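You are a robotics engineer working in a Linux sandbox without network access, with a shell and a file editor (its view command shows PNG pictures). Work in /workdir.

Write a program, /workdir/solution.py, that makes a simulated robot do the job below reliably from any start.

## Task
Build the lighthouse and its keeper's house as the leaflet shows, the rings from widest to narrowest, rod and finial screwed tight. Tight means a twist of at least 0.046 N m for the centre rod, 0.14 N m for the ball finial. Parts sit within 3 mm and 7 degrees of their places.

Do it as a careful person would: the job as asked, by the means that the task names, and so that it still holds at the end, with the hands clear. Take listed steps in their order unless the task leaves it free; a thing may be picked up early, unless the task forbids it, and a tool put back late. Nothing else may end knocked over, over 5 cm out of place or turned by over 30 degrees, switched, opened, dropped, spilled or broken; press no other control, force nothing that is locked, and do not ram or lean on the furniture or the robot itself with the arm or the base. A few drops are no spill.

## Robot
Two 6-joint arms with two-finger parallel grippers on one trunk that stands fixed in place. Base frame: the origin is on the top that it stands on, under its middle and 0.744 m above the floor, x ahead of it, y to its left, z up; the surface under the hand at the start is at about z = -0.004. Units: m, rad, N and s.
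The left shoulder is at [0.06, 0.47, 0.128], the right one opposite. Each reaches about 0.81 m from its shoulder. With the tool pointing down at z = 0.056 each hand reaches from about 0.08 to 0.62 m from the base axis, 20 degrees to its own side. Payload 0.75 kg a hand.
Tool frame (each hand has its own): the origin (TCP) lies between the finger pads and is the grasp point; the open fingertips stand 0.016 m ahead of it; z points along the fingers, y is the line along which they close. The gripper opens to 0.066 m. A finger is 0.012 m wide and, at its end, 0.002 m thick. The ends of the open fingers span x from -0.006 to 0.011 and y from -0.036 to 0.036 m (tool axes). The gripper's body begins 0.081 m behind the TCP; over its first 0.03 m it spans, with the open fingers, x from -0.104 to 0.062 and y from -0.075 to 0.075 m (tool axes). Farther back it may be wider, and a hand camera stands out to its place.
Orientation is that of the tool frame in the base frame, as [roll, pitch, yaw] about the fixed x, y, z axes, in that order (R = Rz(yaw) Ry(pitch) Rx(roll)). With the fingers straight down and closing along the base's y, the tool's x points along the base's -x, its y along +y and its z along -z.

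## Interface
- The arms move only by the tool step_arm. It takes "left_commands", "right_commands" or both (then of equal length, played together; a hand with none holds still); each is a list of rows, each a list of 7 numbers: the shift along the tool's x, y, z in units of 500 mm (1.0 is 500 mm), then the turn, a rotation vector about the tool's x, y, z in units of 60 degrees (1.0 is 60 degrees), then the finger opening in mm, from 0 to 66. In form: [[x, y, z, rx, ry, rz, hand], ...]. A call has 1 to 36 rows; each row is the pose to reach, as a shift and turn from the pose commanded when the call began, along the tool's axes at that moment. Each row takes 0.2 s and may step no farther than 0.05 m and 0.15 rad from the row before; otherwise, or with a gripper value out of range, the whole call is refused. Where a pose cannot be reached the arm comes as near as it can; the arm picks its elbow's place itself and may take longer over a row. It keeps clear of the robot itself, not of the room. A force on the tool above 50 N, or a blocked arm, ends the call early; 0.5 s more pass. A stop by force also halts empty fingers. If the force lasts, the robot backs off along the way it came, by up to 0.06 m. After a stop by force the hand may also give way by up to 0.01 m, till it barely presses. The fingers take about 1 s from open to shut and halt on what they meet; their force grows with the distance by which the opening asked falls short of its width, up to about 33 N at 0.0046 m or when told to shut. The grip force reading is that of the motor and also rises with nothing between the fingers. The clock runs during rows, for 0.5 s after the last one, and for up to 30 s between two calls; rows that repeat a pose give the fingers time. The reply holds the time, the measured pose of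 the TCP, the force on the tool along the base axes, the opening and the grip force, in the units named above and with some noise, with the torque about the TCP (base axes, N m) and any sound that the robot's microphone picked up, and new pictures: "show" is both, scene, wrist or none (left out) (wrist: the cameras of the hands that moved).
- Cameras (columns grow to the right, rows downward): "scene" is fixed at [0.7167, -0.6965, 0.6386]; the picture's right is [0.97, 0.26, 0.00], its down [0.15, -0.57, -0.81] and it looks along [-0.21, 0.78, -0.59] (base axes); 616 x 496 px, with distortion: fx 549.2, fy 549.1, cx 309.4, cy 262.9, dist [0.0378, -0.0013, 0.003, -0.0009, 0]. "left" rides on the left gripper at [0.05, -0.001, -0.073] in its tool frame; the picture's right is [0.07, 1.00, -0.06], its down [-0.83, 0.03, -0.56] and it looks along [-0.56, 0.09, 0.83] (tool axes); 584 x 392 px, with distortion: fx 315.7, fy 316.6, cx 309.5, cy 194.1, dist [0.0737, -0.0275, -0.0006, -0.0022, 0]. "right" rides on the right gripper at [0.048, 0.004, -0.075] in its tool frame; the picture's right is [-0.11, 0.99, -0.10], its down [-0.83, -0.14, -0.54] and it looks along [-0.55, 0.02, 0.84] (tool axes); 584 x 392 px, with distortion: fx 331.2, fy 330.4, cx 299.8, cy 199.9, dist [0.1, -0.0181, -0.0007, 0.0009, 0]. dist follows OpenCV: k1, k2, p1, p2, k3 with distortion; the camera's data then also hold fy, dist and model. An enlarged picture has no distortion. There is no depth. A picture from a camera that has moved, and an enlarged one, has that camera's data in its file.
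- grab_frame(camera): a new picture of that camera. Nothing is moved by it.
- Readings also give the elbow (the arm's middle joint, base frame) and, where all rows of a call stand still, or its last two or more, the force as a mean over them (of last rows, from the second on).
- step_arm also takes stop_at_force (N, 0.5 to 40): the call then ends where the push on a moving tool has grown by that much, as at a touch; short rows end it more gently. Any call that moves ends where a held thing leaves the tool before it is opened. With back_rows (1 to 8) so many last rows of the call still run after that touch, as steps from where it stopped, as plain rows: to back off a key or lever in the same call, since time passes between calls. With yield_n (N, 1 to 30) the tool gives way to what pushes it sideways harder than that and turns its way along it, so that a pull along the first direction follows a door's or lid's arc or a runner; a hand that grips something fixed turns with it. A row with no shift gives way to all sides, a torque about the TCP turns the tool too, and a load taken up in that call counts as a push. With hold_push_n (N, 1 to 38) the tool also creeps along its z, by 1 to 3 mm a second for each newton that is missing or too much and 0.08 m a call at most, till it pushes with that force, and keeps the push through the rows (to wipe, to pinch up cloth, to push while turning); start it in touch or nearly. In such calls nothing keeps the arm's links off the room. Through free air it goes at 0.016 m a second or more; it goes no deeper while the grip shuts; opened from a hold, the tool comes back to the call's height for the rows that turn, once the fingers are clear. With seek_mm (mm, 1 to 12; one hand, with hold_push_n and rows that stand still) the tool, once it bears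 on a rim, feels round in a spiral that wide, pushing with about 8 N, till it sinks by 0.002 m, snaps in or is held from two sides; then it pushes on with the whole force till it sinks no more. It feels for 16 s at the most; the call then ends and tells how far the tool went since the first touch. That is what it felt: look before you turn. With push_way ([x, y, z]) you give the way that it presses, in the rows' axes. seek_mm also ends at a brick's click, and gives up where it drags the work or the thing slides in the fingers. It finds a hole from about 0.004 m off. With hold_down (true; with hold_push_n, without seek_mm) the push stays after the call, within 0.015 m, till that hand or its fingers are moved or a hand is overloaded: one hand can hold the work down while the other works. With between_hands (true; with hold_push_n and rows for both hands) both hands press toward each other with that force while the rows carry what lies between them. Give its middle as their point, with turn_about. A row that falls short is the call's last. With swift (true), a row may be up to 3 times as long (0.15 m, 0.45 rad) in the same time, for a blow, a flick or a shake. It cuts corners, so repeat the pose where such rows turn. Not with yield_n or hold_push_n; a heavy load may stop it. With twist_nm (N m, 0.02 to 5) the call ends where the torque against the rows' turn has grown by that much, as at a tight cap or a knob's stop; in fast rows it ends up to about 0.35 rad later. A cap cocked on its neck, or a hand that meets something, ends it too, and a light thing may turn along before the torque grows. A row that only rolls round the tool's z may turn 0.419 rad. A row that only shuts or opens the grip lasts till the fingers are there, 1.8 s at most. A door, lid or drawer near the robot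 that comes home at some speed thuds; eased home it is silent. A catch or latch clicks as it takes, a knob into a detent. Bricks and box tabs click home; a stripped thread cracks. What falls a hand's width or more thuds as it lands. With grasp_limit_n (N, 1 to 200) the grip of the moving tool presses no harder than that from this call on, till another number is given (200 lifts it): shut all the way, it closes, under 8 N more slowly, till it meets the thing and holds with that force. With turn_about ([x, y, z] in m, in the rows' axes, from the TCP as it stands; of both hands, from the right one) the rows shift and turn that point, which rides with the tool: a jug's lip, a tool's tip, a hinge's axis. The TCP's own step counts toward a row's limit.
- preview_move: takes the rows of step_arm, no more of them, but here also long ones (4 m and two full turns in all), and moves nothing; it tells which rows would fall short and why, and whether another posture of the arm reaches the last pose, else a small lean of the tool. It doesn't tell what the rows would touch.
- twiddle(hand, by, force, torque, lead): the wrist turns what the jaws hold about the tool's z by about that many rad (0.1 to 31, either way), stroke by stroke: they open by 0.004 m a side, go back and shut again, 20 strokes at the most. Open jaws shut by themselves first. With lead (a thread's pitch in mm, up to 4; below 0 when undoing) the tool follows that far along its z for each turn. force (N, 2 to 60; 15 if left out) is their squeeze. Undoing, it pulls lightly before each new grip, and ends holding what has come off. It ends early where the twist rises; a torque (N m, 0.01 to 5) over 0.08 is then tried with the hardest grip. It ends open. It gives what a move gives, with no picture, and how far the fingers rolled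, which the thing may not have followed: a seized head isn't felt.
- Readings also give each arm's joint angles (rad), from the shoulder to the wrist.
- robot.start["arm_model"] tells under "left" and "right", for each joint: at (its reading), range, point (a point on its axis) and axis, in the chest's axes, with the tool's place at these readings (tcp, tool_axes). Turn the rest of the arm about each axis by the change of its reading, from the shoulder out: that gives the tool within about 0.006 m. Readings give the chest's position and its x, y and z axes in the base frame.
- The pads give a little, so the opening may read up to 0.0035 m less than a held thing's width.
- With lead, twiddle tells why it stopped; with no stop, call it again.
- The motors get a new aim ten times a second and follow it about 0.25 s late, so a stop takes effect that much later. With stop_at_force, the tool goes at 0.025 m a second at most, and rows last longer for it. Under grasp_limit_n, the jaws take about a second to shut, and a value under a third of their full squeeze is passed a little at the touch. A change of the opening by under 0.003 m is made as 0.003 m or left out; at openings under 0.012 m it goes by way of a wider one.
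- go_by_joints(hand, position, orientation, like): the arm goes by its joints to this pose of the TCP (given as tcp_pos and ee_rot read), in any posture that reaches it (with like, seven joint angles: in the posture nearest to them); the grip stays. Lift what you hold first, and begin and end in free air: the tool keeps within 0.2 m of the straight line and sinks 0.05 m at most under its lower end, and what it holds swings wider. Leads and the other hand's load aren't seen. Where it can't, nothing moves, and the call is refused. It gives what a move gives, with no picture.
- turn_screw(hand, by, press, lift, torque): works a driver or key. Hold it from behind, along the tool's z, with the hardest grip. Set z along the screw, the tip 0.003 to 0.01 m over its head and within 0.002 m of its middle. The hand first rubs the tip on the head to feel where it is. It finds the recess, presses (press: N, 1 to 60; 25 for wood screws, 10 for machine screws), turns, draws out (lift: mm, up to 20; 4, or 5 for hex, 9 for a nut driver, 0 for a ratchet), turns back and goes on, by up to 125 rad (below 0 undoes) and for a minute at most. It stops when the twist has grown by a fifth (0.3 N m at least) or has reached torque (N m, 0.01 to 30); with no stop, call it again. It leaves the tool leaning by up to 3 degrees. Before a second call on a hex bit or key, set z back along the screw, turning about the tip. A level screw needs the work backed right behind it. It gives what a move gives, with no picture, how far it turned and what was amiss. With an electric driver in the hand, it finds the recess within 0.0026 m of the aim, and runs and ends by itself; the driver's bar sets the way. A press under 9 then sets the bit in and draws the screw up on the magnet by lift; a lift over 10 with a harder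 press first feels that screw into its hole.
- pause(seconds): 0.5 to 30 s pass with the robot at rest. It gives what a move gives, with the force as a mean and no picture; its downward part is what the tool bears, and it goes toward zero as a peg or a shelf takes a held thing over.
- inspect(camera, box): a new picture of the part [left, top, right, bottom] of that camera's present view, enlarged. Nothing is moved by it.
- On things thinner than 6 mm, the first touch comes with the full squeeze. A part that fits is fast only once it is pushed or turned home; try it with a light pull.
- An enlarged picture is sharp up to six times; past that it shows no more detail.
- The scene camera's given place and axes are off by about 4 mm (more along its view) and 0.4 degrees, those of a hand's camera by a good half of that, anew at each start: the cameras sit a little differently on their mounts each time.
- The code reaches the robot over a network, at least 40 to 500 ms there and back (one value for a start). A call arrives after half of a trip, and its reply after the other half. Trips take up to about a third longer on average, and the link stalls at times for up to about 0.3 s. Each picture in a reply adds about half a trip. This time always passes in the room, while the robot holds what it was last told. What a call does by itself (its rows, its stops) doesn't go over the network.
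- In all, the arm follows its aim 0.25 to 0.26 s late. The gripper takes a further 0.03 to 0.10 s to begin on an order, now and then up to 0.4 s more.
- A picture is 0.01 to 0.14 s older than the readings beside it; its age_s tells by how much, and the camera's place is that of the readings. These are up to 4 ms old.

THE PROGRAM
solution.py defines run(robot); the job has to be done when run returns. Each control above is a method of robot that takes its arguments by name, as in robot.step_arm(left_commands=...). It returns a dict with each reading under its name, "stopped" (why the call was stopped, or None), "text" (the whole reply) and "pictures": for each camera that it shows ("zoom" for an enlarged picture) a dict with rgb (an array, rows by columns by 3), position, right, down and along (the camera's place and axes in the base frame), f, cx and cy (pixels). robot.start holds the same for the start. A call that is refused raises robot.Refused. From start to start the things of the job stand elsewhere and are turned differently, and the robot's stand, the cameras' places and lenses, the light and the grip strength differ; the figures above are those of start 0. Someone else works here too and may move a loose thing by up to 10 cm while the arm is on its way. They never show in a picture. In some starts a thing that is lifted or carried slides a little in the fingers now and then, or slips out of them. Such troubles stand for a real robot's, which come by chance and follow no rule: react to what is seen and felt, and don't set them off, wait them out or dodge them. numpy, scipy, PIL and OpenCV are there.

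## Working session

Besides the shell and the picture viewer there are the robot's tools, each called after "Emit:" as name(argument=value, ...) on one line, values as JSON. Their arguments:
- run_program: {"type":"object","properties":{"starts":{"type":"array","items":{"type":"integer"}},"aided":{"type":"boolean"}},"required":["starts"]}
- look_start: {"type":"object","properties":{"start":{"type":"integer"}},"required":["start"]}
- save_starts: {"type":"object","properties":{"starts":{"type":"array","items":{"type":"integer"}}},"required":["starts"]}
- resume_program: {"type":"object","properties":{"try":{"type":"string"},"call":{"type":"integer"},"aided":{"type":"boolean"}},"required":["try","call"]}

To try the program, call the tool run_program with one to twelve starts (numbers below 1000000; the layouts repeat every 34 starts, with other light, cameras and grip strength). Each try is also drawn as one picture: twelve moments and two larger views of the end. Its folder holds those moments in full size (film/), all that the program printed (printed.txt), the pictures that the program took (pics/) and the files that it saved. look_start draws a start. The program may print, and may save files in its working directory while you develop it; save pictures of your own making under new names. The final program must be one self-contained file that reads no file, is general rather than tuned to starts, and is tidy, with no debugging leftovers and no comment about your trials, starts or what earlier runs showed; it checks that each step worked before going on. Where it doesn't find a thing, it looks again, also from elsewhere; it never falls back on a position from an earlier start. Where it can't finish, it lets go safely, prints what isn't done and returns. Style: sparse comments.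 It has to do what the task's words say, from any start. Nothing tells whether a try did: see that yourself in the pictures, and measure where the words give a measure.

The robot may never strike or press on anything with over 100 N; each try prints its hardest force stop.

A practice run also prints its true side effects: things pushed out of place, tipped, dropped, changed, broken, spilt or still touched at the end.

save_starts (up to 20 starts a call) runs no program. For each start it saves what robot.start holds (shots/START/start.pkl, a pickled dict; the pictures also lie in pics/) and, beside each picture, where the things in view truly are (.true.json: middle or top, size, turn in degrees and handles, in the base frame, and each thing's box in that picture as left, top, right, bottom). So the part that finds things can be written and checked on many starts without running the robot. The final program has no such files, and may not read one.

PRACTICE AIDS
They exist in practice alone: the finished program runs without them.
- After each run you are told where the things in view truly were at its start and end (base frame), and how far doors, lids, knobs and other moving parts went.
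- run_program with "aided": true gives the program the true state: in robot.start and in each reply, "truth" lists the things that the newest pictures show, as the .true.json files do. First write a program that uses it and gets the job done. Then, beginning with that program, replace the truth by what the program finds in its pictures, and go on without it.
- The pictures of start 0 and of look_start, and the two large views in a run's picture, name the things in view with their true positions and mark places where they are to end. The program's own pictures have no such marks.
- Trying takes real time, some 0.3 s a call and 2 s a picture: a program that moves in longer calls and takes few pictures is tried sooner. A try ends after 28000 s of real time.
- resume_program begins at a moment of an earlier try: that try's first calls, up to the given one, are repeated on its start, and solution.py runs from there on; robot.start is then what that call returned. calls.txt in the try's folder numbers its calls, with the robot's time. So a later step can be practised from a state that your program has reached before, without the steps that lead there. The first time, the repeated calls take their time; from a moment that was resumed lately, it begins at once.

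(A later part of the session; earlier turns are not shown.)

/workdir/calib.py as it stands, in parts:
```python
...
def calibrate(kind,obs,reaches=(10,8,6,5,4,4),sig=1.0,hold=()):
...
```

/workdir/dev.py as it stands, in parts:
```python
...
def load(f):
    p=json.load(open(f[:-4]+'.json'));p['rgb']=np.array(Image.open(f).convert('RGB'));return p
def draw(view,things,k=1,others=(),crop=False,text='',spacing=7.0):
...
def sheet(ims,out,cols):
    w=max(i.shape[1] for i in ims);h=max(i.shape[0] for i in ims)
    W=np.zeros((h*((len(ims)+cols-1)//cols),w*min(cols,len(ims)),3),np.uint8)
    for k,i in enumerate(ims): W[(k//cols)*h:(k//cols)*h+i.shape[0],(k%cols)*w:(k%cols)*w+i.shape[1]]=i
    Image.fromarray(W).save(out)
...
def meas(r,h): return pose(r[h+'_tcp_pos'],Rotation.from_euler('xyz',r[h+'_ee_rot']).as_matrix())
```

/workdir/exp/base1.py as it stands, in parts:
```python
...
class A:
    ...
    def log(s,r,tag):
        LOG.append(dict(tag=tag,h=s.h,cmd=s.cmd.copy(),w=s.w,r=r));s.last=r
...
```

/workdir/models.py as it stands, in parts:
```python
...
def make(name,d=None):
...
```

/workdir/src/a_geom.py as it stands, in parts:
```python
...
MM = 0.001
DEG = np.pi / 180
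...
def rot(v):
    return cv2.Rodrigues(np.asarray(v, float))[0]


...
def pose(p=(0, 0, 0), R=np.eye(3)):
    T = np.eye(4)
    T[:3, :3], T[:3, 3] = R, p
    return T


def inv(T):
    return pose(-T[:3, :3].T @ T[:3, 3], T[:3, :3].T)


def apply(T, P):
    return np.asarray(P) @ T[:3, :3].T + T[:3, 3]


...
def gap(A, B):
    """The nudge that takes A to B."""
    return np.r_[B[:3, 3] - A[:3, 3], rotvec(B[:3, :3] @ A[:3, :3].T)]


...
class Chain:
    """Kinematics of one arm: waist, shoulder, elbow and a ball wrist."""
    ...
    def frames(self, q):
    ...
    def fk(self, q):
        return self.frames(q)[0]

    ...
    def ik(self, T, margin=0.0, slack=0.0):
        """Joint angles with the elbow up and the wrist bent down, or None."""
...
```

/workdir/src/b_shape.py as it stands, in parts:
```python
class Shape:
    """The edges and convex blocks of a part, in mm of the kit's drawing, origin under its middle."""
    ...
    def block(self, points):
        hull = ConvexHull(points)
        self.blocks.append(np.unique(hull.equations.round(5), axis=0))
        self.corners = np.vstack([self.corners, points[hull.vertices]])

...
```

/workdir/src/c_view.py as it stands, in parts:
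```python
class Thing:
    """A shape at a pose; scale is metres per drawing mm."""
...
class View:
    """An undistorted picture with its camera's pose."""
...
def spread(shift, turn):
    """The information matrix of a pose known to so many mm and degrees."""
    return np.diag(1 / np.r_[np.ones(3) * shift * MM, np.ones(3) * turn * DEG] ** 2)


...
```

```bash
cd /workdir; cat exp/base1.py calib.py truth.py; tail -45 solution.py; ls runs; ls runs/008_start38 runs/008_start38/pics | head -30
```

```text
import pickle, time
LOG=[]
class A:
    def __init__(s,robot,h):
        s.r=robot;s.h=h;s.cmd=None;s.w=66;s.K=Chain(robot.start['arm_model'][h],np.array(robot.start['chest position']))
    def log(s,r,tag):
        LOG.append(dict(tag=tag,h=s.h,cmd=s.cmd.copy(),w=s.w,r=r));s.last=r
    def jump(s,T):
        r=s.r.go_by_joints(hand=s.h,position=list(T[:3,3]),orientation=list(Rotation.from_matrix(T[:3,:3]).as_euler('xyz')))
        s.cmd=T.copy();s.log(r,'jump');return r
    def path(s,Ts,tag='go',**kw):
        rows=[]
        for T in Ts:
            D=inv(s.cmd)@T
            rows.append([float(x) for x in [*(D[:3,3]/0.5),*(rotvec(D[:3,:3])/(60*DEG)),s.w]])
        r=s.r.step_arm(**{s.h+'_commands':rows},**kw)
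        s.cmd=Ts[-1].copy();s.log(r,tag);return r
    def goq(s,q,tag='go',hold=0,**kw):
        q0=s.K.ik(s.cmd,None);n=1
        while True:
            Ts=[s.K.fk(q0+(q-q0)*k/n) for k in range(n+1)]
            g=np.array([gap(a,b) for a,b in zip(Ts,Ts[1:])])
            if np.linalg.norm(g[:,:3],axis=1).max()<0.04 and np.linalg.norm(g[:,3:],axis=1).max()<0.14: break
            n+=1
        return s.path(Ts[1:]+[Ts[-1]]*hold,tag,**kw)
    def go(s,T,tag='go',**kw): return s.goq(s.K.ik(T),tag,**kw)
def project(p,P):
    d=np.asarray(P)-p['position'];z=d@p['along']
    return np.array([p['cx']+p['f']*(d@p['right'])/z,p['cy']+p['f']*(d@p['down'])/z])
def save():
    pickle.dump(LOG,open('log.pkl','wb'))
from models import *
from scipy.spatial import cKDTree
FIX=dict(ring=['rb'],gallery=['r','w'],lens=['h'],glazing=['z1','z0'],cap=['r','h'],house=['x'],roof=['x'],spruce=['h'],chimney=['h'],rod=[],finial=[],rock=['h'],fingers=['zt','zm','y0'])
def calibrate(kind,obs,reaches=(10,8,6,5,4,4),sig=1.0,hold=()):
    d=dict(PAR[kind]);keys=[k for k in d if k not in FIX[kind] and k not in hold];d0=dict(d)
    items=[]
    for f,n,T,k,Tv in obs:
        v=View(load(f),Tv);t=Thing(n,make(n,d),T,k)
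        far=norm(T[:3,3]-Tv[:3,3])>0.5
        items.append((v,t,spread(4,1.0) if far else spread(2,0.3) if kind=='fingers' else spread(6,3),T.copy()))
    for reach in reaches:
        m=len(keys);H=np.eye(m)/sig**2;b=np.array([d0[k]-d[k] for k in keys])/sig**2;shs=[];rms=[]
        names={t.name for v,t,_,_ in items}
        S0={n:make(n,d) for n in names};SP={n:[make(n,{**d,k:d[k]+0.03}) for k in keys] for n in names}
        for v,t,I,T0 in items:
            t.shape=S0[t.name]
            sh,_=fit([(v,t)],{t:I},reaches=(reach,),priors={t:T0});shs.append(sh[0][0])
            P,uv,nr,_=v.outline(t,(),4.0)
            if len(P)<10: continue
            off,worth=v.edge_hits(uv,nr,reach);blur=max(reach/3,1.0)
            like=worth*np.exp(-0.5*(off/blur)**2);tot=like.sum(1);r=(like*off).sum(1)/(tot+1e-9)
            X=t.point(P);pix=(X-v.T[:3,3])@v.T[:3,2]/v.f
            w=tot/(tot+0.15)/(1+(0.1*MM/pix)**2)*0.5
            rms.append(np.sqrt((w*(r*pix*1000)**2).sum()/w.sum()))
            sl=(np.c_[nr,-(nr*(uv-v.centre)).sum(1)/v.f]/pix[:,None])@v.T[:3,:3].T
            Jp=np.c_[sl,np.cross(X-t.T[:3,3],sl)];Js=np.zeros((len(P),m))
            for j,S in enumerate(SP[t.name]):
                t2=Thing(t.name,S,t.T,t.scale);P2,uv2,n2,_=v.outline(t2,(),4.0)
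                dist,i=cKDTree(P2).query(P);Js[:,j]=np.where(dist<0.2,((uv2[i]-uv)*nr).sum(1)/0.03,0)
            A=Jp.T@(Jp*w[:,None])+I;B=Jp.T@(Js*w[:,None]);g=Jp.T@(w*r)+I@gap(t.T,T0)
            H+=Js.T@(Js*w[:,None])-B.T@np.linalg.solve(A,B);b+=Js.T@(w*r)-B.T@np.linalg.solve(A,g)
        step=np.linalg.solve(H,b)
        for k,s in zip(keys,step): d[k]+=float(np.clip(s,-0.8,0.8))
    sd=np.sqrt(np.diag(np.linalg.inv(H)))
    print(kind,len(obs),' '.join('%s=%.2f(%.2f)'%(k,d[k],s) for k,s in zip(keys,sd)),'share %.2f rms %.2f mm'%(np.mean(shs),np.mean(rms)))
    PAR[kind]=d;json.dump(PAR,open('/workdir/par.json','w'))
    return items
if __name__=='__main__':
    OBS=pickle.load(open('obs_scene.pkl','rb'))+[o for o in pickle.load(open('obs_hand.pkl','rb')) if '103_' not in o[0]]
    ims=[]
    for kind in sys.argv[1:]:
        it=calibrate(kind,[o for o in OBS if o[1].rstrip('0123456789')==kind])
        ims+=[draw(v,[t],crop=300,spacing=6) for v,t,_,_ in it[-3:]]
    sheet(ims,'v/a.png',6)
import json,numpy as np
NAMES=['rock']+[f'ring{i}' for i in range(7)]+['gallery','lens','glazing','cap','house','roof','chimney','spruce']
def truth(s):
    T=json.load(open(f'/workdir/shots/{s%34}/pics/000_scene.true.json'))['things']
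    return dict(zip(NAMES,T))
def scale(s):
    t=truth(s);return (t['rock']['size'][0]+t['rock']['size'][1]*0.556)/(0.228+0.1268*0.556)
    d=np.asarray(P)-p['position'];z=d@p['along']
    return np.array([p['cx']+p['f']*(d@p['right'])/z,p['cy']+p['f']*(d@p['down'])/z])
def save():
    pickle.dump(LOG,open('log.pkl','wb'))
def run(robot):
    t0=time.time()
    arms={h:A(robot,h) for h in ('left','right')}
    park={h:pose([0.30,0.5*(1 if h=='left' else -1),0.30],hand_axes(0,0.3)) for h in arms}
    for h,a in arms.items(): a.jump(park[h])
    r=robot.grab_frame(camera='scene');a.log(r,'full');ps=r['pictures']['scene']
    c=np.array([t for t in r['truth'] if t['name']=='rock base'][0]['centre'])
    def szoom(P,w,tag):
        uv=np.clip(project(ps,P),[w,w/1.24],[616-w,496-w/1.24])
        a.log(robot.inspect(camera='scene',box=[int(uv[0]-w),int(uv[1]-w/1.24),int(uv[0]+w),int(uv[1]+w/1.24)]),tag)
    szoom(c,85,'rock');szoom(c+[0,.06,0],51,'rock');szoom(c-[0,.06,0],51,'rock')
    rng=np.random.default_rng(1)
    for h,a in arms.items():
        n=0
        while n<14:
            az=np.arctan2(*(c-a.K.shoulder)[1::-1])
            R=hand_axes(az+rng.uniform(-0.9,0.9),rng.uniform(0,60)*DEG)
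            look=R@unit([-0.55,0,0.83]);aim=R@unit([-0.55+rng.uniform(0.15,0.5),rng.uniform(-0.2,0.2),0.83])
            cam=c-aim*rng.uniform(0.19,0.34);T=pose(cam-R@[0.05,0,-0.073],R)
            q=a.K.ik(T,0.12,0.012)
            if q is None or T[2,3]<0.1 or cam[2]<0.09 or q[4]<0.3: continue
            body=apply(T,[[x,y,z] for x in(-.104,.062) for y in(-.075,.075) for z in(-.081,-0.2)])
            if (body[:,2]<0.07).any() or ((abs(body[:,1]-c[1])<0.3)&(body[:,0]<c[0]-0.08-0.5*body[:,2])).any(): continue
            n+=1
            d=np.array([0.03,0.07,0.04,0.04,0.04,0.04])*rng.choice([-1,1],6)
            a.goq(q+[0,-0.15,0,0,0,0],'via')
            for sg in (1,-1):
                a.goq(q+sg*d,'off')
                a.goq(q,'at',hold=2);LOG[-1]['dir']=-sg*np.sign(d)
                a.log(robot.inspect(camera=h,box=[42,0,542,335]),'view')
            if n<4: szoom(T[:3,3]-R[:,2]*0.07,95,'hand')
            a.goq(q+[0,-0.15,0,0,0,0],'via')
        a.go(pose([0.45,0.3*(1 if h=='left' else -1),0.2],hand_axes(0,0.0)))
        for w in (66,45,25,12,0):
            a.w=w;a.path([a.cmd]*4,'grip');a.log(robot.inspect(camera=h,box=[0,0,584,392]),'fingers')
        szoom(a.cmd[:3,3]+[0,0,0.05],75,'hand')
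        a.w=66;a.go(park[h])
    for e in LOG:
        for q in e['r']['pictures'].values(): q.pop('rgb')
    print(round(time.time()-t0))
    save()
003_start2
004_start2
005_start2
006_start34
006_start38
006_start41
006_start46
007_start34
007_start38
007_start46
008_start38
008_start41
runs/008_start38:
calls.txt
film
film.png
log.pkl
pics
printed.txt
solution.py

runs/008_start38/pics:
000_left.json
000_left.png
000_right.json
000_right.png
000_scene.json
000_scene.png
003_scene.json
003_scene.png
004_zoom.json
004_zoom.png
005_zoom.json
005_zoom.png
006_zoom.json
006_zoom.png
011_zoom.json
011_zoom.png
014_zoom.json
014_zoom.png
015_zoom.json
015_zoom.png
```

View /workdir/start0/pics/000_scene.png

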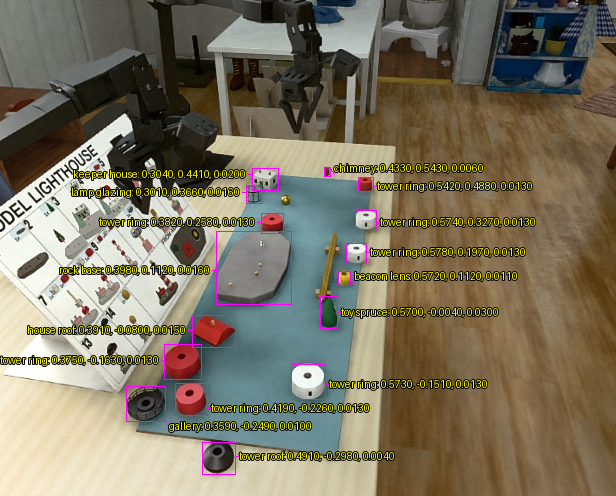

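```bash
cd /workdir; cat > t1.py <<'E'
from calib import *
obs=pickle.load(open('obs_rock.pkl','rb'));print(len(obs),obs[0][0],obs[0][1])
it=calibrate('rock',obs,reaches=(8,6,5,4,4))
sheet([draw(v,[t],spacing=7) for v,t,_,_ in it[::len(it)//4][:4]],'v/a.png',2)
E
time python3 t1.py; python3 -c "
import pickle
D=pickle.load(open('cal_views.pkl','rb'));print(len(D));print({k:(type(v).__name__,getattr(v,'shape',None)) for k,v in D[0].items()})"
```

```text
117 runs/008_start38/pics/004_zoom.png rock
rock 117 b=1.28(0.06) bi=1.14(0.07) b0=0.76(0.10) tx=-85.94(0.21) ty=27.90(0.21) ax=-43.52(0.19) bx=-15.97(0.18) hy=-13.30(0.18) sx=58.75(0.19) sy=-1.66(0.19) pr=2.70(0.02) ph=7.94(0.06) sr=2.19(0.02) sl=11.22(0.08) x0=-108.52(0.25) y0=48.76(0.23) x1=-113.14(0.22) y1=-20.98(0.25) x2=-84.01(0.23) y2=-55.79(0.20) x3=-5.86(0.29) y3=-65.63(0.18) x4=83.51(0.23) y4=-57.41(0.21) x5=120.42(0.23) y5=-20.52(0.24) x6=114.41(0.22) y6=32.35(0.24) x7=63.83(0.22) y7=60.88(0.22) x8=-44.67(0.30) y8=62.74(0.20) share 0.89 rms 0.32 mm
112
{'s': ('int', None), 'h': ('str', None), 'Tr': ('ndarray', (4, 4)), 'Tv': ('ndarray', (4, 4)), 'C': ('ndarray', (6, 6)), 'sh': ('tuple', None), 'X': ('ndarray', (4, 4)), 'cmd': ('ndarray', (4, 4)), 'tool': ('ndarray', (4, 4)), 'dir': ('ndarray', (6,)), 'file': ('str', None), 'rock': ('ndarray', (4, 4)), 'k': ('float', None)}
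real	0m42.467s
user	0m42.388s
sys	0m0.145s
```

View /workdir/v/a.png

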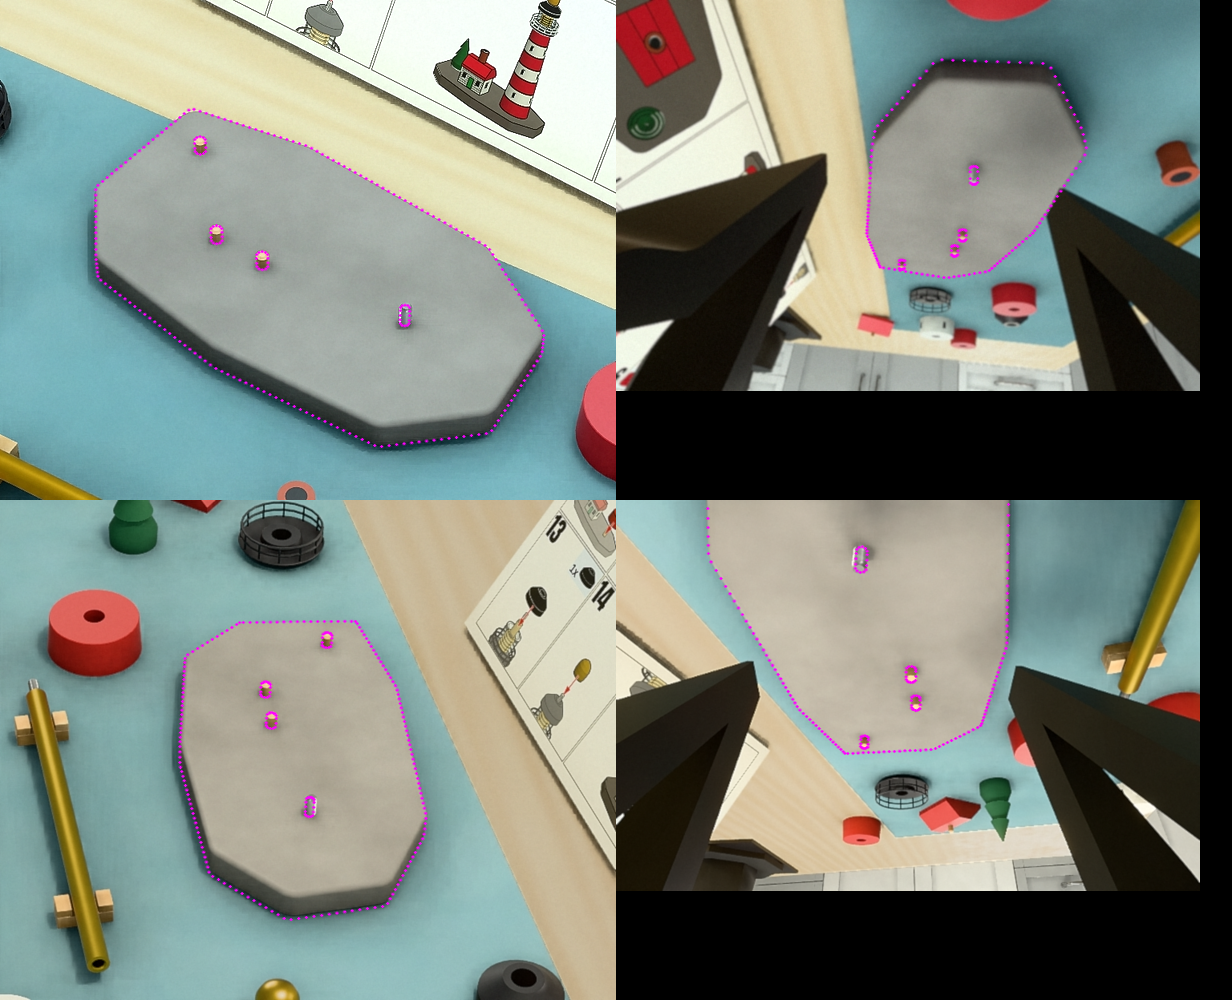

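```bash
cd /workdir; cat > t2.py <<'E'
from models import *
from scipy.optimize import least_squares
D=pickle.load(open('cal_views.pkl','rb'))
S=make('rock')
def fmask(X,w=66):
    F=Shape()
    for sg in (1,-1): F.block(np.array(box((7.5,-5),(sg*(w/2-1),sg*(w/2+3)),(17.5,))+box((22,-28),(sg*(w/2+4),sg*(w/2+31)),(-45,))))
    return Thing('f',F,inv(X),MM)
for d in D:
    v=View(load(d['file']),d['Tv']);v.screens=[fmask(d['X'])]
    sh,C=fit([(v,Thing('rock',S,d['rock'],d['k']))],{v:spread(30,8)},reaches=(8,4,3))
    d['Tv'],d['C'],d['sh']=v.T,C,sh[0]
pickle.dump(D,open('cal_views.pkl','wb'))
for s in (38,41):
    for h in ('left','right'):
        print(s,h)
        for d in [d for d in D if d['s']==s and d['h']==h][:10]:
            g=gap(d['Tr']@inv(d['X']),d['Tv']@inv(d['X']))
            print(' ',d['tool'][:3,3],g[:3]*1000,g[3:]/DEG,'sd',np.sqrt(np.diag(d['C']))[:3]*1000,'%.2f'%d['sh'][0],d['dir'])
E
python3 t2.py
```

```text
38 left
  [0.4  0.08 0.18] [-4.32 -1.66 -1.74] [ 7.28 -3.24 -2.77] sd [2.36 2.76 3.46] 0.86 [ 1. -1. -1. -1. -1.  1.]
  [0.4  0.07 0.21] [  4.93   0.31 -13.  ] [ 5.1  -3.56 -4.71] sd [2.71 2.05 3.2 ] 0.94 [-1.  1.  1.  1.  1. -1.]
  [0.44 0.01 0.16] [  3.93   3.41 -13.45] [ 4.1  -3.23 -3.96] sd [2.27 1.43 1.68] 1.00 [-1.  1. -1.  1. -1.  1.]
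  [0.45 0.01 0.14] [  3.13   2.61 -12.59] [ 4.33 -3.27 -4.19] sd [1.87 1.22 1.35] 0.96 [ 1. -1.  1. -1.  1. -1.]
  [0.41 0.11 0.14] [ -3.17  -0.77 -17.79] [ 3.85 -3.35 -6.27] sd [1.43 0.54 1.73] 0.95 [ 1.  1. -1. -1.  1. -1.]
  [0.41 0.1  0.13] [ -2.79  -0.57 -17.69] [ 3.73 -3.28 -6.34] sd [1.29 0.49 1.58] 0.94 [-1. -1.  1.  1. -1.  1.]
  [0.34 0.04 0.23] [ 9.35  2.6  -6.65] [ 4.54 -3.38 -3.56] sd [4.06 4.27 2.75] 0.89 [1. 1. 1. 1. 1. 1.]
  [0.34 0.04 0.21] [ 8.7   3.32 -7.38] [ 4.25 -3.48 -3.83] sd [2.63 4.02 3.06] 0.83 [-1. -1. -1. -1. -1. -1.]
  [0.45 0.07 0.13] [ -5.38  -7.46 -15.19] [ 4.81 -3.08 -6.41] sd [1.17 0.7  1.16] 0.98 [ 1.  1.  1. -1. -1.  1.]
  [0.45 0.07 0.1 ] [ -6.92  -5.06 -16.61] [ 4.   -3.85 -6.59] sd [1.03 0.49 1.05] 0.91 [-1. -1. -1.  1.  1. -1.]
38 right
  [ 0.4  -0.11  0.11] [ 4.04  6.27 -0.73] [ 1.6  -1.3  -0.63] sd [1.77 1.94 1.16] 0.94 [ 1.  1.  1. -1.  1. -1.]
  [ 0.4  -0.12  0.08] [ 3.97  5.24 -0.47] [ 1.82 -1.41 -0.69] sd [0.81 0.55 0.62] 0.96 [-1. -1. -1.  1. -1.  1.]
  [ 0.39 -0.09  0.14] [-0.08  4.83 -3.02] [ 2.69 -1.19  0.45] sd [1.99 1.89 1.42] 0.96 [-1.  1.  1. -1.  1. -1.]
  [ 0.39 -0.09  0.12] [ 0.29  5.59 -2.38] [ 2.45 -1.08  0.38] sd [1.29 0.79 0.94] 1.00 [ 1. -1. -1.  1. -1.  1.]
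  [ 0.41 -0.15  0.14] [ 0.44  6.16 -2.58] [ 1.66 -1.34  0.57] sd [1.42 0.91 1.6 ] 0.98 [-1. -1. -1.  1. -1.  1.]
  [ 0.42 -0.15  0.16] [ 1.54  5.72 -2.11] [ 1.6  -0.98  0.55] sd [2.58 2.46 2.4 ] 0.97 [ 1.  1.  1. -1.  1. -1.]
  [ 0.37 -0.07  0.12] [ 1.22  5.33 -4.04] [2.57 0.07 0.93] sd [1.5  1.02 1.16] 0.95 [-1. -1.  1. -1.  1.  1.]
  [ 0.37 -0.08  0.14] [ 0.76  4.97 -4.5 ] [ 2.51 -0.03  0.98] sd [1.77 1.19 1.36] 0.98 [ 1.  1. -1.  1. -1. -1.]
  [ 0.4  -0.07  0.15] [-0.16 11.66 -3.67] [ 1.12 -0.61  0.3 ] sd [2.48 2.29 1.4 ] 0.97 [ 1.  1.  1. -1.  1.  1.]
  [ 0.39 -0.07  0.13] [-0.12  4.93 -3.99] [ 2.66 -0.62  0.95] sd [1.54 0.98 0.95] 0.97 [-1. -1. -1.  1. -1. -1.]
41 left
  [0.42 0.09 0.13] [ 2.51 10.59 -3.78] [ 2.81 -0.14  1.36] sd [1.84 1.14 0.82] 0.97 [ 1. -1.  1.  1.  1.  1.]
  [0.41 0.09 0.15] [ 3.04 11.07 -3.97] [ 2.73 -0.13  1.34] sd [2.18 1.27 1.01] 0.99 [-1.  1. -1. -1. -1. -1.]
  [0.45 0.22 0.09] [-3.8  -3.23 -4.86] [ 0.8   2.69 -2.72] sd [1.05 0.61 0.91] 0.78 [ 1. -1.  1. -1. -1. -1.]
  [0.44 0.22 0.09] [-4.46 -4.1  -4.27] [ 1.08  2.27 -2.64] sd [1.03 0.64 0.96] 0.89 [-1.  1. -1.  1.  1.  1.]
  [0.49 0.15 0.15] [-0.56  6.03 -9.92] [ 2.76  2.14 -0.02] sd [1.46 0.91 1.6 ] 0.98 [-1. -1.  1. -1. -1.  1.]
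  [0.49 0.16 0.16] [ 4.45  7.7  -5.28] [ 3.29  1.89 -1.15] sd [1.76 1.14 1.9 ] 0.88 [ 1.  1. -1.  1.  1. -1.]
  [0.43 0.07 0.18] [ 1.68 10.95 -2.75] [2.7  0.14 1.93] sd [3.25 2.18 1.32] 0.94 [-1.  1.  1. -1. -1.  1.]
  [0.44 0.07 0.16] [ 1.54  9.46 -2.2 ] [3.19 0.19 1.99] sd [2.57 2.44 0.95] 0.96 [ 1. -1. -1.  1.  1. -1.]
  [0.41 0.06 0.11] [ 3.64 12.08 -1.6 ] [ 2.8  -0.52  1.37] sd [1.55 0.8  0.62] 0.99 [ 1. -1. -1.  1.  1. -1.]
  [0.41 0.06 0.13] [ 3.3  12.36 -2.4 ] [ 2.74 -0.52  1.49] sd [2.06 1.11 0.88] 1.00 [-1.  1.  1. -1. -1.  1.]
41 right
  [ 0.43 -0.07  0.19] [-2.53  7.77 -4.13] [-0.05 -0.29 -2.06] sd [3.08 2.74 2.29] 0.95 [ 1.  1.  1. -1. -1.  1.]
  [ 0.44 -0.07  0.16] [-2.06  7.63 -4.07] [-0.1  -0.33 -2.11] sd [1.86 1.1  1.4 ] 0.97 [-1. -1. -1.  1.  1. -1.]
  [ 0.35 -0.02  0.12] [-0.64  8.56 -1.05] [-0.19  0.02 -2.85] sd [1.38 1.01 1.54] 0.93 [-1.  1. -1. -1.  1.  1.]
  [ 0.36 -0.02  0.1 ] [-0.84  7.96 -2.  ] [-0.02 -0.34 -2.74] sd [1.16 0.88 1.35] 0.94 [ 1. -1.  1.  1. -1. -1.]
  [ 0.48 -0.16  0.12] [-3.63  9.46 -6.48] [-1.05  1.41 -1.92] sd [1.49 1.04 1.46] 0.97 [ 1. -1. -1.  1.  1.  1.]
  [ 0.48 -0.15  0.15] [-2.87  8.1  -5.8 ] [-1.02  1.16 -1.69] sd [2.02 1.65 1.9 ] 1.00 [-1.  1.  1. -1. -1. -1.]
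  [ 0.45 -0.03  0.1 ] [-1.23  7.4  -3.71] [-0.02 -0.55 -2.55] sd [0.92 0.56 0.66] 0.98 [ 1.  1. -1. -1. -1. -1.]
  [ 0.45 -0.03  0.07] [-1.06  7.6  -3.62] [-0.02 -0.44 -2.56] sd [0.66 0.47 0.58] 0.98 [-1. -1.  1.  1.  1.  1.]
  [ 0.32 -0.07  0.2 ] [-6.14 10.36  0.94] [-0.81 -1.28 -3.45] sd [3.42 2.33 3.28] 0.77 [ 1. -1. -1. -1.  1.  1.]
  [ 0.32 -0.07  0.22] [-5.39 10.99  1.27] [-0.76 -1.09 -3.38] sd [3.82 2.69 3.53] 0.83 [-1.  1.  1.  1. -1. -1.]
```

```bash
cd /workdir; cat > t3.py <<'E'
from models import *
from scipy.optimize import least_squares
D=pickle.load(open('cal_views.pkl','rb'))
st=pickle.load(open('shots/4/start.pkl','rb'))
def grav(K,q):
    T,P,A=K.frames(q)
    m=[(0.8,(P[1]+P[2])/2,2),(0.8,(P[2]+P[3])/2,4),(1.0,T[:3,3]-T[:3,2]*0.12-T[:3,0]*0.01,6)]
    return np.array([sum(np.cross(c-P[j],[0,0,-9.81*w])@A[j] for w,c,n in m if j<n) for j in range(6)])
def model(K,d,x,use):
    q=d['q'];dq=x[0:6].copy()
    if 'grav' in use: dq+=x[12:18]*d['g']
    if 'back' in use: dq+=x[18:24]*d['dir']
    if 'gain' in use: dq+=x[30:36]*(q-d['q0'])
    T=K.fk(q+dq)@inv(K.fk(q))@d['tool'] if False else K.fk(q+dq)@(inv(K.fk(q))@d['tool'])
    T=T@d['X'];T=T@pose(x[6:9],rot(x[9:12]))
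    if 'base' in use: T=pose(x[24:27],rot(x[27:30]))@T
    return T
sig=np.r_[[0.04]*6,[0.003]*3,[0.008]*3,[0.01]*6,[0.005]*6,[0.004]*3,[0.01]*3,[0.02]*6]
for s in (38,41):
  for h in ('left','right'):
    K=Chain(st['arm_model'][h],np.array(st['chest position']))
    E=[d for d in D if d['s']==s and d['h']==h and d['sh'][0]>0.8]
    for d in E: d['q']=K.ik(d['tool'],None);d['g']=grav(K,d['q']);d['L']=np.linalg.cholesky(np.linalg.inv(d['C']*0.25+np.diag([0.0002]*3+[0.001]*3)**2)).T
    q0=np.mean([d['q'] for d in E],0)
    for d in E: d['q0']=q0
    for use in ([],['base'],['grav'],['back'],['gain'],['grav','back'],['grav','back','base','gain']):
        f=lambda x:np.r_[np.concatenate([d['L']@gap(model(K,d,x,use),d['Tv']) for d in E]),x/sig]
        r=least_squares(f,np.zeros(36),loss='soft_l1');x=r.x
        # error at the rock as seen
        e=np.array([apply(model(K,d,x,use)@inv(d['Tv']),d['rock'][:3,3])-d['rock'][:3,3] for d in E])*1000
        print(s,h,len(E),use,'cost %.0f'%r.cost,'err at rock',np.sqrt((e**2).mean(0)))
        if use in([],['grav','back']): print('    off',x[:6]*1000,'he',x[6:9]*1000,x[9:12]*1000,'g',x[12:18]*1000,'b',x[18:24]*1000)
E
python3 t3.py
```

```text
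38 left 27 [] cost 180 err at rock [1.11 1.72 1.62]
    off [ 20.34  14.97 -13.91 -82.19  22.75 -55.78] he [ 1.96 -2.97  5.11] [ 4.74 -2.89 -1.34] g [0. 0. 0. 0. 0. 0.] b [0. 0. 0. 0. 0. 0.]
38 left 27 ['base'] cost 130 err at rock [0.95 1.35 1.46]
38 left 27 ['grav'] cost 153 err at rock [1.02 1.54 1.49]
38 left 27 ['back'] cost 178 err at rock [1.11 1.75 1.52]
38 left 27 ['gain'] cost 135 err at rock [0.93 1.52 1.43]
38 left 27 ['grav', 'back'] cost 153 err at rock [1.   1.55 1.47]
    off [ 20.27  31.37 -36.56 -82.59  24.7  -55.28] he [ 1.38 -2.77  4.6 ] [ 0.92 -1.92 -0.2 ] g [-0.   -1.39  4.06  3.38  7.55  0.3 ] b [ 0.09  0.13 -0.02 -0.15 -0.02 -0.13]
38 left 27 ['grav', 'back', 'base', 'gain'] cost 96 err at rock [0.75 1.25 1.41]
38 right 28 [] cost 122 err at rock [0.76 0.92 0.58]
    off [ -2.94  -5.73   5.37  23.7  -22.02 -21.74] he [-0.2  -4.23  4.83] [-9.97 -0.48 -2.72] g [0. 0. 0. 0. 0. 0.] b [0. 0. 0. 0. 0. 0.]
38 right 28 ['base'] cost 93 err at rock [0.36 0.73 0.66]
38 right 28 ['grav'] cost 116 err at rock [0.73 0.89 0.57]
38 right 28 ['back'] cost 119 err at rock [0.77 0.93 0.55]
38 right 28 ['gain'] cost 84 err at rock [0.43 0.78 0.6 ]
38 right 28 ['grav', 'back'] cost 114 err at rock [0.74 0.89 0.54]
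    off [ -3.67  -4.34   2.58  24.9  -20.55 -21.75] he [-0.17 -4.14  5.53] [-11.74  -0.59  -2.79] g [-0.   -0.3   0.68 11.36  6.04 -0.16] b [ 0.04  0.23  0.12 -0.01 -0.16 -0.  ]
38 right 28 ['grav', 'back', 'base', 'gain'] cost 71 err at rock [0.35 0.73 0.61]
41 left 26 [] cost 155 err at rock [0.66 1.19 1.14]
    off [  0.77   6.32  -6.79 -40.22  35.7   25.13] he [ 3.21 -2.28  1.21] [ 1.65 -4.63 -4.61] g [0. 0. 0. 0. 0. 0.] b [0. 0. 0. 0. 0. 0.]
41 left 26 ['base'] cost 107 err at rock [0.56 0.93 0.75]
41 left 26 ['grav'] cost 129 err at rock [0.67 1.12 0.79]
41 left 26 ['back'] cost 153 err at rock [0.66 1.2  1.11]
41 left 26 ['gain'] cost 109 err at rock [0.66 1.01 0.73]
41 left 26 ['grav', 'back'] cost 128 err at rock [0.66 1.12 0.75]
    off [  0.04  19.28 -22.18 -39.29  37.32  23.91] he [ 2.77 -2.16  1.17] [-1.09 -3.22 -4.15] g [ 0.   -1.45  3.53  5.89 -2.56  0.53] b [-0.03 -0.16  0.24  0.06 -0.   -0.16]
41 left 26 ['grav', 'back', 'base', 'gain'] cost 78 err at rock [0.51 0.89 0.65]
41 right 27 [] cost 164 err at rock [1.2  1.13 1.45]
    off [ 10.91   3.01  -8.17 -12.04 -10.62  50.85] he [ 1.26 -2.96  4.84] [ 1.06 -5.36 -2.17] g [0. 0. 0. 0. 0. 0.] b [0. 0. 0. 0. 0. 0.]
41 right 27 ['base'] cost 125 err at rock [0.99 1.06 1.43]
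41 right 27 ['grav'] cost 145 err at rock [1.14 1.11 1.57]
41 right 27 ['back'] cost 159 err at rock [1.19 1.15 1.4 ]
41 right 27 ['gain'] cost 139 err at rock [1.23 1.14 1.47]
41 right 27 ['grav', 'back'] cost 142 err at rock [1.13 1.1  1.53]
    off [ 9.76 14.33 -2.66 -9.2  -6.68 50.35] he [ 1.81 -2.62  5.38] [-2.35 -7.69 -3.15] g [-0.   -1.08 -2.12 12.68 10.69  0.35] b [ 0.12  0.35  0.03  0.23  0.25 -0.18]
41 right 27 ['grav', 'back', 'base', 'gain'] cost 112 err at rock [1.03 1.09 1.35]
```

```bash
cd /workdir; cat > t4.py <<'E'
from models import *
st=pickle.load(open('shots/4/start.pkl','rb'))
exec(open('t3.py').read().split('def grav')[1].split('def model')[0].join(['def grav','']))
for s in (38,41):
  L=pickle.load(open(f'runs/008_start{s}/log.pkl','rb'))
  for h in ('left','right'):
    K=Chain(st['arm_model'][h],np.array(st['chest position']))
    E=[e for e in L if e['h']==h and e['tag']=='at']
    dq=np.array([K.ik(e['cmd'],None)-K.ik(meas(e['r'],h),None) for e in E])*1000
    dq2=np.array([K.ik(e['cmd'],None)-np.array(e['r'][h+'_joint angles'])[[0,1,3,4,5,6]] for e in E])*1000
    G=np.array([grav(K,K.ik(e['cmd'],None)) for e in E]);Dr=np.array([e['dir'] for e in E])
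    print(s,h,'pose-vs-joint rms',np.std(dq-dq2,0),np.mean(dq-dq2,0))
    for j in range(6):
        A=np.c_[np.ones(len(E)),G[:,j],Dr[:,j],Dr[:,j]*abs(G[:,j])] if j in(1,2,4) else np.c_[np.ones(len(E)),Dr[:,j]]
        x=np.linalg.lstsq(A,dq2[:,j],rcond=None)[0]
        print('  j',j,x,'res %.2f'%np.std(A@x-dq2[:,j]),'G',G[:,j].min().round(2),G[:,j].max().round(2))
print(E[0]['r']['text'])
E
python3 t4.py
```

```text
38 left pose-vs-joint rms [0.69 1.04 1.51 1.02 1.25 1.04] [ 0.39  0.46 -0.39 -0.35  0.55 -0.76]
  j 0 [-0.28  2.89] res 2.30 G 0.0 0.0
  j 1 [ 4.45 -3.95 20.62 -0.16] res 5.81 G 6.47 9.95
  j 2 [-43.86   9.82  35.42  -6.55] res 7.77 G 3.96 4.59
  j 3 [2.01 4.32] res 4.72 G -0.47 0.23
  j 4 [  1.16 -18.41   3.88   2.23] res 5.06 G -0.01 0.48
  j 5 [0.44 3.07] res 3.92 G -0.0 0.0
38 right pose-vs-joint rms [0.49 0.8  1.14 1.24 1.03 1.31] [ 0.03 -0.44  0.26 -0.51  0.6  -0.61]
  j 0 [-0.54  2.14] res 2.21 G 0.0 0.0
  j 1 [-2.3  -3.03  5.23  1.84] res 4.07 G 5.14 8.43
  j 2 [20.76 -5.56 11.15 -1.09] res 7.57 G 3.66 4.47
  j 3 [3.23 2.82] res 3.24 G -0.44 0.01
  j 4 [ -0.62 -11.92   2.87  -2.18] res 4.94 G -0.17 0.42
  j 5 [-0.64  3.14] res 4.09 G -0.0 0.0
41 left pose-vs-joint rms [0.55 0.79 1.09 1.12 1.3  1.04] [ 0.46  0.03 -0.34 -0.14  0.45 -0.22]
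  j 0 [-0.63  3.  ] res 2.92 G 0.0 0.0
  j 1 [ 1.2  -3.03  7.85  1.41] res 4.63 G 5.65 9.37
  j 2 [-26.97   5.17   4.14   0.87] res 8.23 G 3.43 4.51
  j 3 [1.59 2.61] res 4.78 G -0.54 0.36
  j 4 [ -0.26 -10.1    3.4    6.35] res 5.86 G -0.34 0.39
  j 5 [0.13 3.32] res 4.51 G -0.0 0.0
41 right pose-vs-joint rms [0.66 0.82 1.49 1.21 1.08 1.04] [ 0.24 -0.35  0.03 -0.64  0.76 -0.38]
  j 0 [-0.17  2.5 ] res 1.87 G 0.0 0.0
  j 1 [-16.25  -0.89  14.31   0.86] res 5.40 G 5.88 9.76
  j 2 [-57.26  11.34 -22.1    6.47] res 10.61 G 3.95 4.53
  j 3 [2.7  2.86] res 3.43 G -0.66 0.23
  j 4 [  1.91 -11.07   4.47  -6.57] res 6.24 G -0.17 0.46
  j 5 [0.44 1.32] res 3.01 G -0.0 0.0
clock: 157.2
left_tcp_pos: [0.3014, 0.4996, 0.2963]
left_ee_rot: [-3.14, 0.277, -3.14]
left_contact_force: [9.4, -0.2, 9.7]
left_mean force: [9.05, 0.01, 9.36]
left_ft_torque: [-0.02, 0.43, -0.02]
left_width: 0.0661
left_finger_force: 0.1
left_joint angles: [-0.157, -0.536, 0.0, 1.864, 0.044, 1.539, -0.152]
left_elbow: [-0.0411, 0.4541, 0.416]
right_tcp_pos: [0.4345, -0.0742, 0.1871]
right_ee_rot: [3.135, 0.628, -1.66]
right_contact_force: [-5.0, -3.4, 0.0]
right_mean force: [0.74, -0.17, 4.37]
right_ft_torque: [0.26, -0.24, -0.2]
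right_width: 0.0661
right_finger_force: 0.1
right_joint angles: [0.653, 0.363, 0.0, 1.335, 0.525, 1.058, -1.005]
right_elbow: [0.189, -0.3708, 0.3873]
right joints allow a turn about the tool's z of: [4.014, -1.92]
chest position: [0.0001, 0.0001, 0.1281]
chest axes: [[1.0, 0.0, 0.0], [0.0, 1.0, 0.0], [0.0, 0.0, 1.0]]
```

```bash
cd /workdir; cat > t4.py <<'E'
from models import *
st=pickle.load(open('shots/4/start.pkl','rb'))
np.set_printoptions(precision=0,suppress=True,linewidth=200)
for s in (38,):
  L=pickle.load(open(f'runs/008_start{s}/log.pkl','rb'))
  for h in ('right',):
    K=Chain(st['arm_model'][h],np.array(st['chest position']))
    n=0
    for i,e in enumerate(L):
      if e['h']==h and e['tag'] in('at','off','view','via') and n<45:
        n+=1
        qc=K.ik(e['cmd'],None);q=np.array(e['r'][h+'_joint angles'])[[0,1,3,4,5,6]]
        print(e['tag'].ljust(4),'%.1f'%e['r']['clock'],qc*1000,(qc-q)*1000,e.get('dir',''))
E
python3 t4.py
```

```text
via  136.1 [  584.   147.  1745.   806.   862. -1483.] [  5.  -5. -14.   3.  -4.   2.] 
off  136.9 [  554.   227.  1705.   846.   822. -1443.] [-1. -7. -9. 10. -5.  6.] 
at   138.3 [  584.   297.  1745.   806.   862. -1483.] [ 3. -5. -0.  1.  5.  1.] [ 1.  1.  1. -1.  1. -1.]Traceback (most recent call last):
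  File "/workdir/t4.py", line 12, in <module>
    qc=K.ik(e['cmd'],None);q=np.array(e['r'][h+'_joint angles'])[[0,1,3,4,5,6]]
                                      ~~~~~~^^^^^^^^^^^^^^^^^^^
KeyError: 'right_joint angles'
```

```bash
cd /workdir; sed -i "s/in('at','off','view','via')/in('at','off','via')/" t4.py; python3 t4.py; python3 - <<'E'
import pickle
L=pickle.load(open('/workdir/runs/008_start38/log.pkl','rb'))
e=[e for e in L if e['tag']=='view'][0]
print(e['r'].keys());print(e['r']['text']);print(e['r']['pictures']['zoom'].keys())
E
```

```text
via  136.1 [  584.   147.  1745.   806.   862. -1483.] [  5.  -5. -14.   3.  -4.   2.] 
off  136.9 [  554.   227.  1705.   846.   822. -1443.] [-1. -7. -9. 10. -5.  6.] 
at   138.3 [  584.   297.  1745.   806.   862. -1483.] [ 3. -5. -0.  1.  5.  1.] [ 1.  1.  1. -1.  1. -1.]
off  139.5 [  614.   367.  1785.   766.   902. -1523.] [ 3. -7.  5. -2.  5. -1.] 
at   140.9 [  584.   297.  1745.   806.   862. -1483.] [ -2. -47.  -2.  10.  -7.   2.] [-1. -1. -1.  1. -1.  1.]
via  142.2 [  584.   147.  1745.   806.   862. -1483.] [ -1. -41.  -2.   3.   0.   4.] 
via  143.4 [ 751.  216. 1396.  311. 1165. -996.] [  2.  -4. -16.  -3.   6.   2.] 
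off  144.2 [ 781.  296. 1356.  351. 1125. -956.] [  3.  -4. -12.   9.  -6.   6.] 
at   145.6 [ 751.  366. 1396.  311. 1165. -996.] [-1. -8. -0. -0. -3.  1.] [-1.  1.  1. -1.  1. -1.]
off  146.8 [  721.   436.  1436.   271.  1205. -1036.] [-5. -4.  3. -0.  2. -8.] 
at   148.2 [ 751.  366. 1396.  311. 1165. -996.] [  1. -41. -18.   9.  -4.   2.] [ 1. -1. -1.  1. -1.  1.]
via  149.5 [ 751.  216. 1396.  311. 1165. -996.] [  1. -44.  -9.   2.  -4.   2.] 
via  151.7 [ 710.   -1. 1662.   76.  891. -172.] [  3. -36.   0.  -4.  -6.  10.] 
off  153.1 [ 740.  219. 1702.   36.  931. -212.] [ 3. -4.  0. -4.  8.  3.] 
at   154.5 [ 710.  149. 1662.   76.  891. -172.] [  0. -43.  -8.   3. -10.   6.] [-1. -1. -1.  1. -1.  1.]
off  155.7 [ 680.   79. 1622.  116.  851. -132.] [  1. -40. -15.  -3.  -4.  11.] 
at   157.1 [ 710.  149. 1662.   76.  891. -172.] [ 0. -5.  2.  6.  3. -4.] [ 1.  1.  1. -1.  1. -1.]
via  158.6 [ 710.   -1. 1662.   76.  891. -172.] [  0. -38.  -7.   1.  -1.  -3.] 
via  160.0 [ 902.  334. 1163.   10. 1446. -201.] [  7.  -1. -24.  -4.  11.  -4.] 
off  161.2 [ 932.  554. 1123.   50. 1406. -241.] [ 2. -8. -6.  8. -6. -4.] 
at   162.4 [ 902.  484. 1163.   10. 1446. -201.] [ -2. -54.   9.  -0.  -3.   1.] [-1. -1.  1. -1.  1.  1.]
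off  163.4 [ 872.  414. 1203.  -30. 1486. -161.] [ -4. -47.   4.  -0.   6.   5.] 
at   164.6 [ 902.  484. 1163.   10. 1446. -201.] [  3.  -5. -15.   5.  -6.   0.] [ 1.  1. -1.  1. -1. -1.]
via  165.7 [ 902.  334. 1163.   10. 1446. -201.] [  1. -41. -12.   3.  -3.   0.] 
via  167.0 [ 833.  327. 1144.  109. 1369. -627.] [ -5. -40. -17.  10.  -6. -11.] 
off  168.0 [ 803.  407. 1104.  149. 1329. -667.] [ -5.  -0. -23.  11.  -1.  -7.] 
at   169.4 [ 833.  477. 1144.  109. 1369. -627.] [ -1. -12.  10.   1.  -3.  -2.] [ 1.  1.  1. -1.  1.  1.]
off  170.6 [ 863.  547. 1184.   69. 1409. -587.] [ -3. -13.  16.  -3.  -5.  -2.] 
at   172.0 [ 833.  477. 1144.  109. 1369. -627.] [ -5. -48. -10.   3.  -5.  -6.] [-1. -1. -1.  1. -1. -1.]
via  173.1 [ 833.  327. 1144.  109. 1369. -627.] [ -3. -47.  -4.   3.  -5.  -4.] 
via  174.5 [ 909.  228.  977.    3. 1563.  -15.] [  3. -41. -13.  -4.   6.   8.] 
off  176.0 [ 879.  448. 1017.  -37. 1523.  -55.] [ -8.  -2.  -8.   1.   3. -11.] 
at   177.4 [ 909.  378.  977.    3. 1563.  -15.] [ -0. -51.   5.   5. -10.   2.] [ 1. -1. -1.  1.  1.  1.]
off  178.6 [ 939.  308.  937.   43. 1603.   25.] [  2. -59.  15.   5. -15.  -1.] 
at   180.0 [ 909.  378.  977.    3. 1563.  -15.] [ -2. -15.  19.   0. -11.  -3.] [-1.  1.  1. -1. -1. -1.]
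via  181.2 [ 909.  228.  977.    3. 1563.  -15.] [ -2. -44.   5.   0.  -4.  -1.] 
via  182.7 [ 857.  191. 1509.  -17.  898.   42.] [ -3. -46.   8.   0. -11.   5.] 
off  184.1 [ 887.  411. 1549.  -57.  858.   82.] [-1. -1. -3.  1. -4. -0.] 
at   185.5 [ 857.  341. 1509.  -17.  898.   42.] [ -5. -39. -13.   4.  -4.  -5.] [-1. -1. -1.  1.  1. -1.]
off  186.8 [ 827.  271. 1469.   23.  938.    2.] [ -4. -40. -16.   0.  -3.  -7.] 
at   188.2 [ 857.  341. 1509.  -17.  898.   42.] [  4.   2. -11.  -1.   1.   7.] [ 1.  1.  1. -1. -1.  1.]
via  189.4 [ 857.  191. 1509.  -17.  898.   42.] [  4. -36. -15.  -3.   1.   5.] 
via  191.4 [  239.  -120.  2190.  1198.   736. -1823.] [ -5. -31.  10.  29.  -4. -24.] 
off  192.4 [  209.   100.  2150.  1158.   776. -1863.] [-4.  4. -5.  4.  3. -9.] 
at   193.7 [  239.    30.  2190.  1198.   736. -1823.] [ -2. -31.   8.  18.  -1. -10.] [ 1. -1.  1.  1. -1.  1.]
dict_keys(['stopped', 'text', '1.20 times; it has an f, cx and cy of its own', 'truth', 'pictures'])
1.20 times; it has an f, cx and cy of its own
dict_keys(['position', 'right', 'down', 'along', 'f', 'cx', 'cy', 'age_s'])
```

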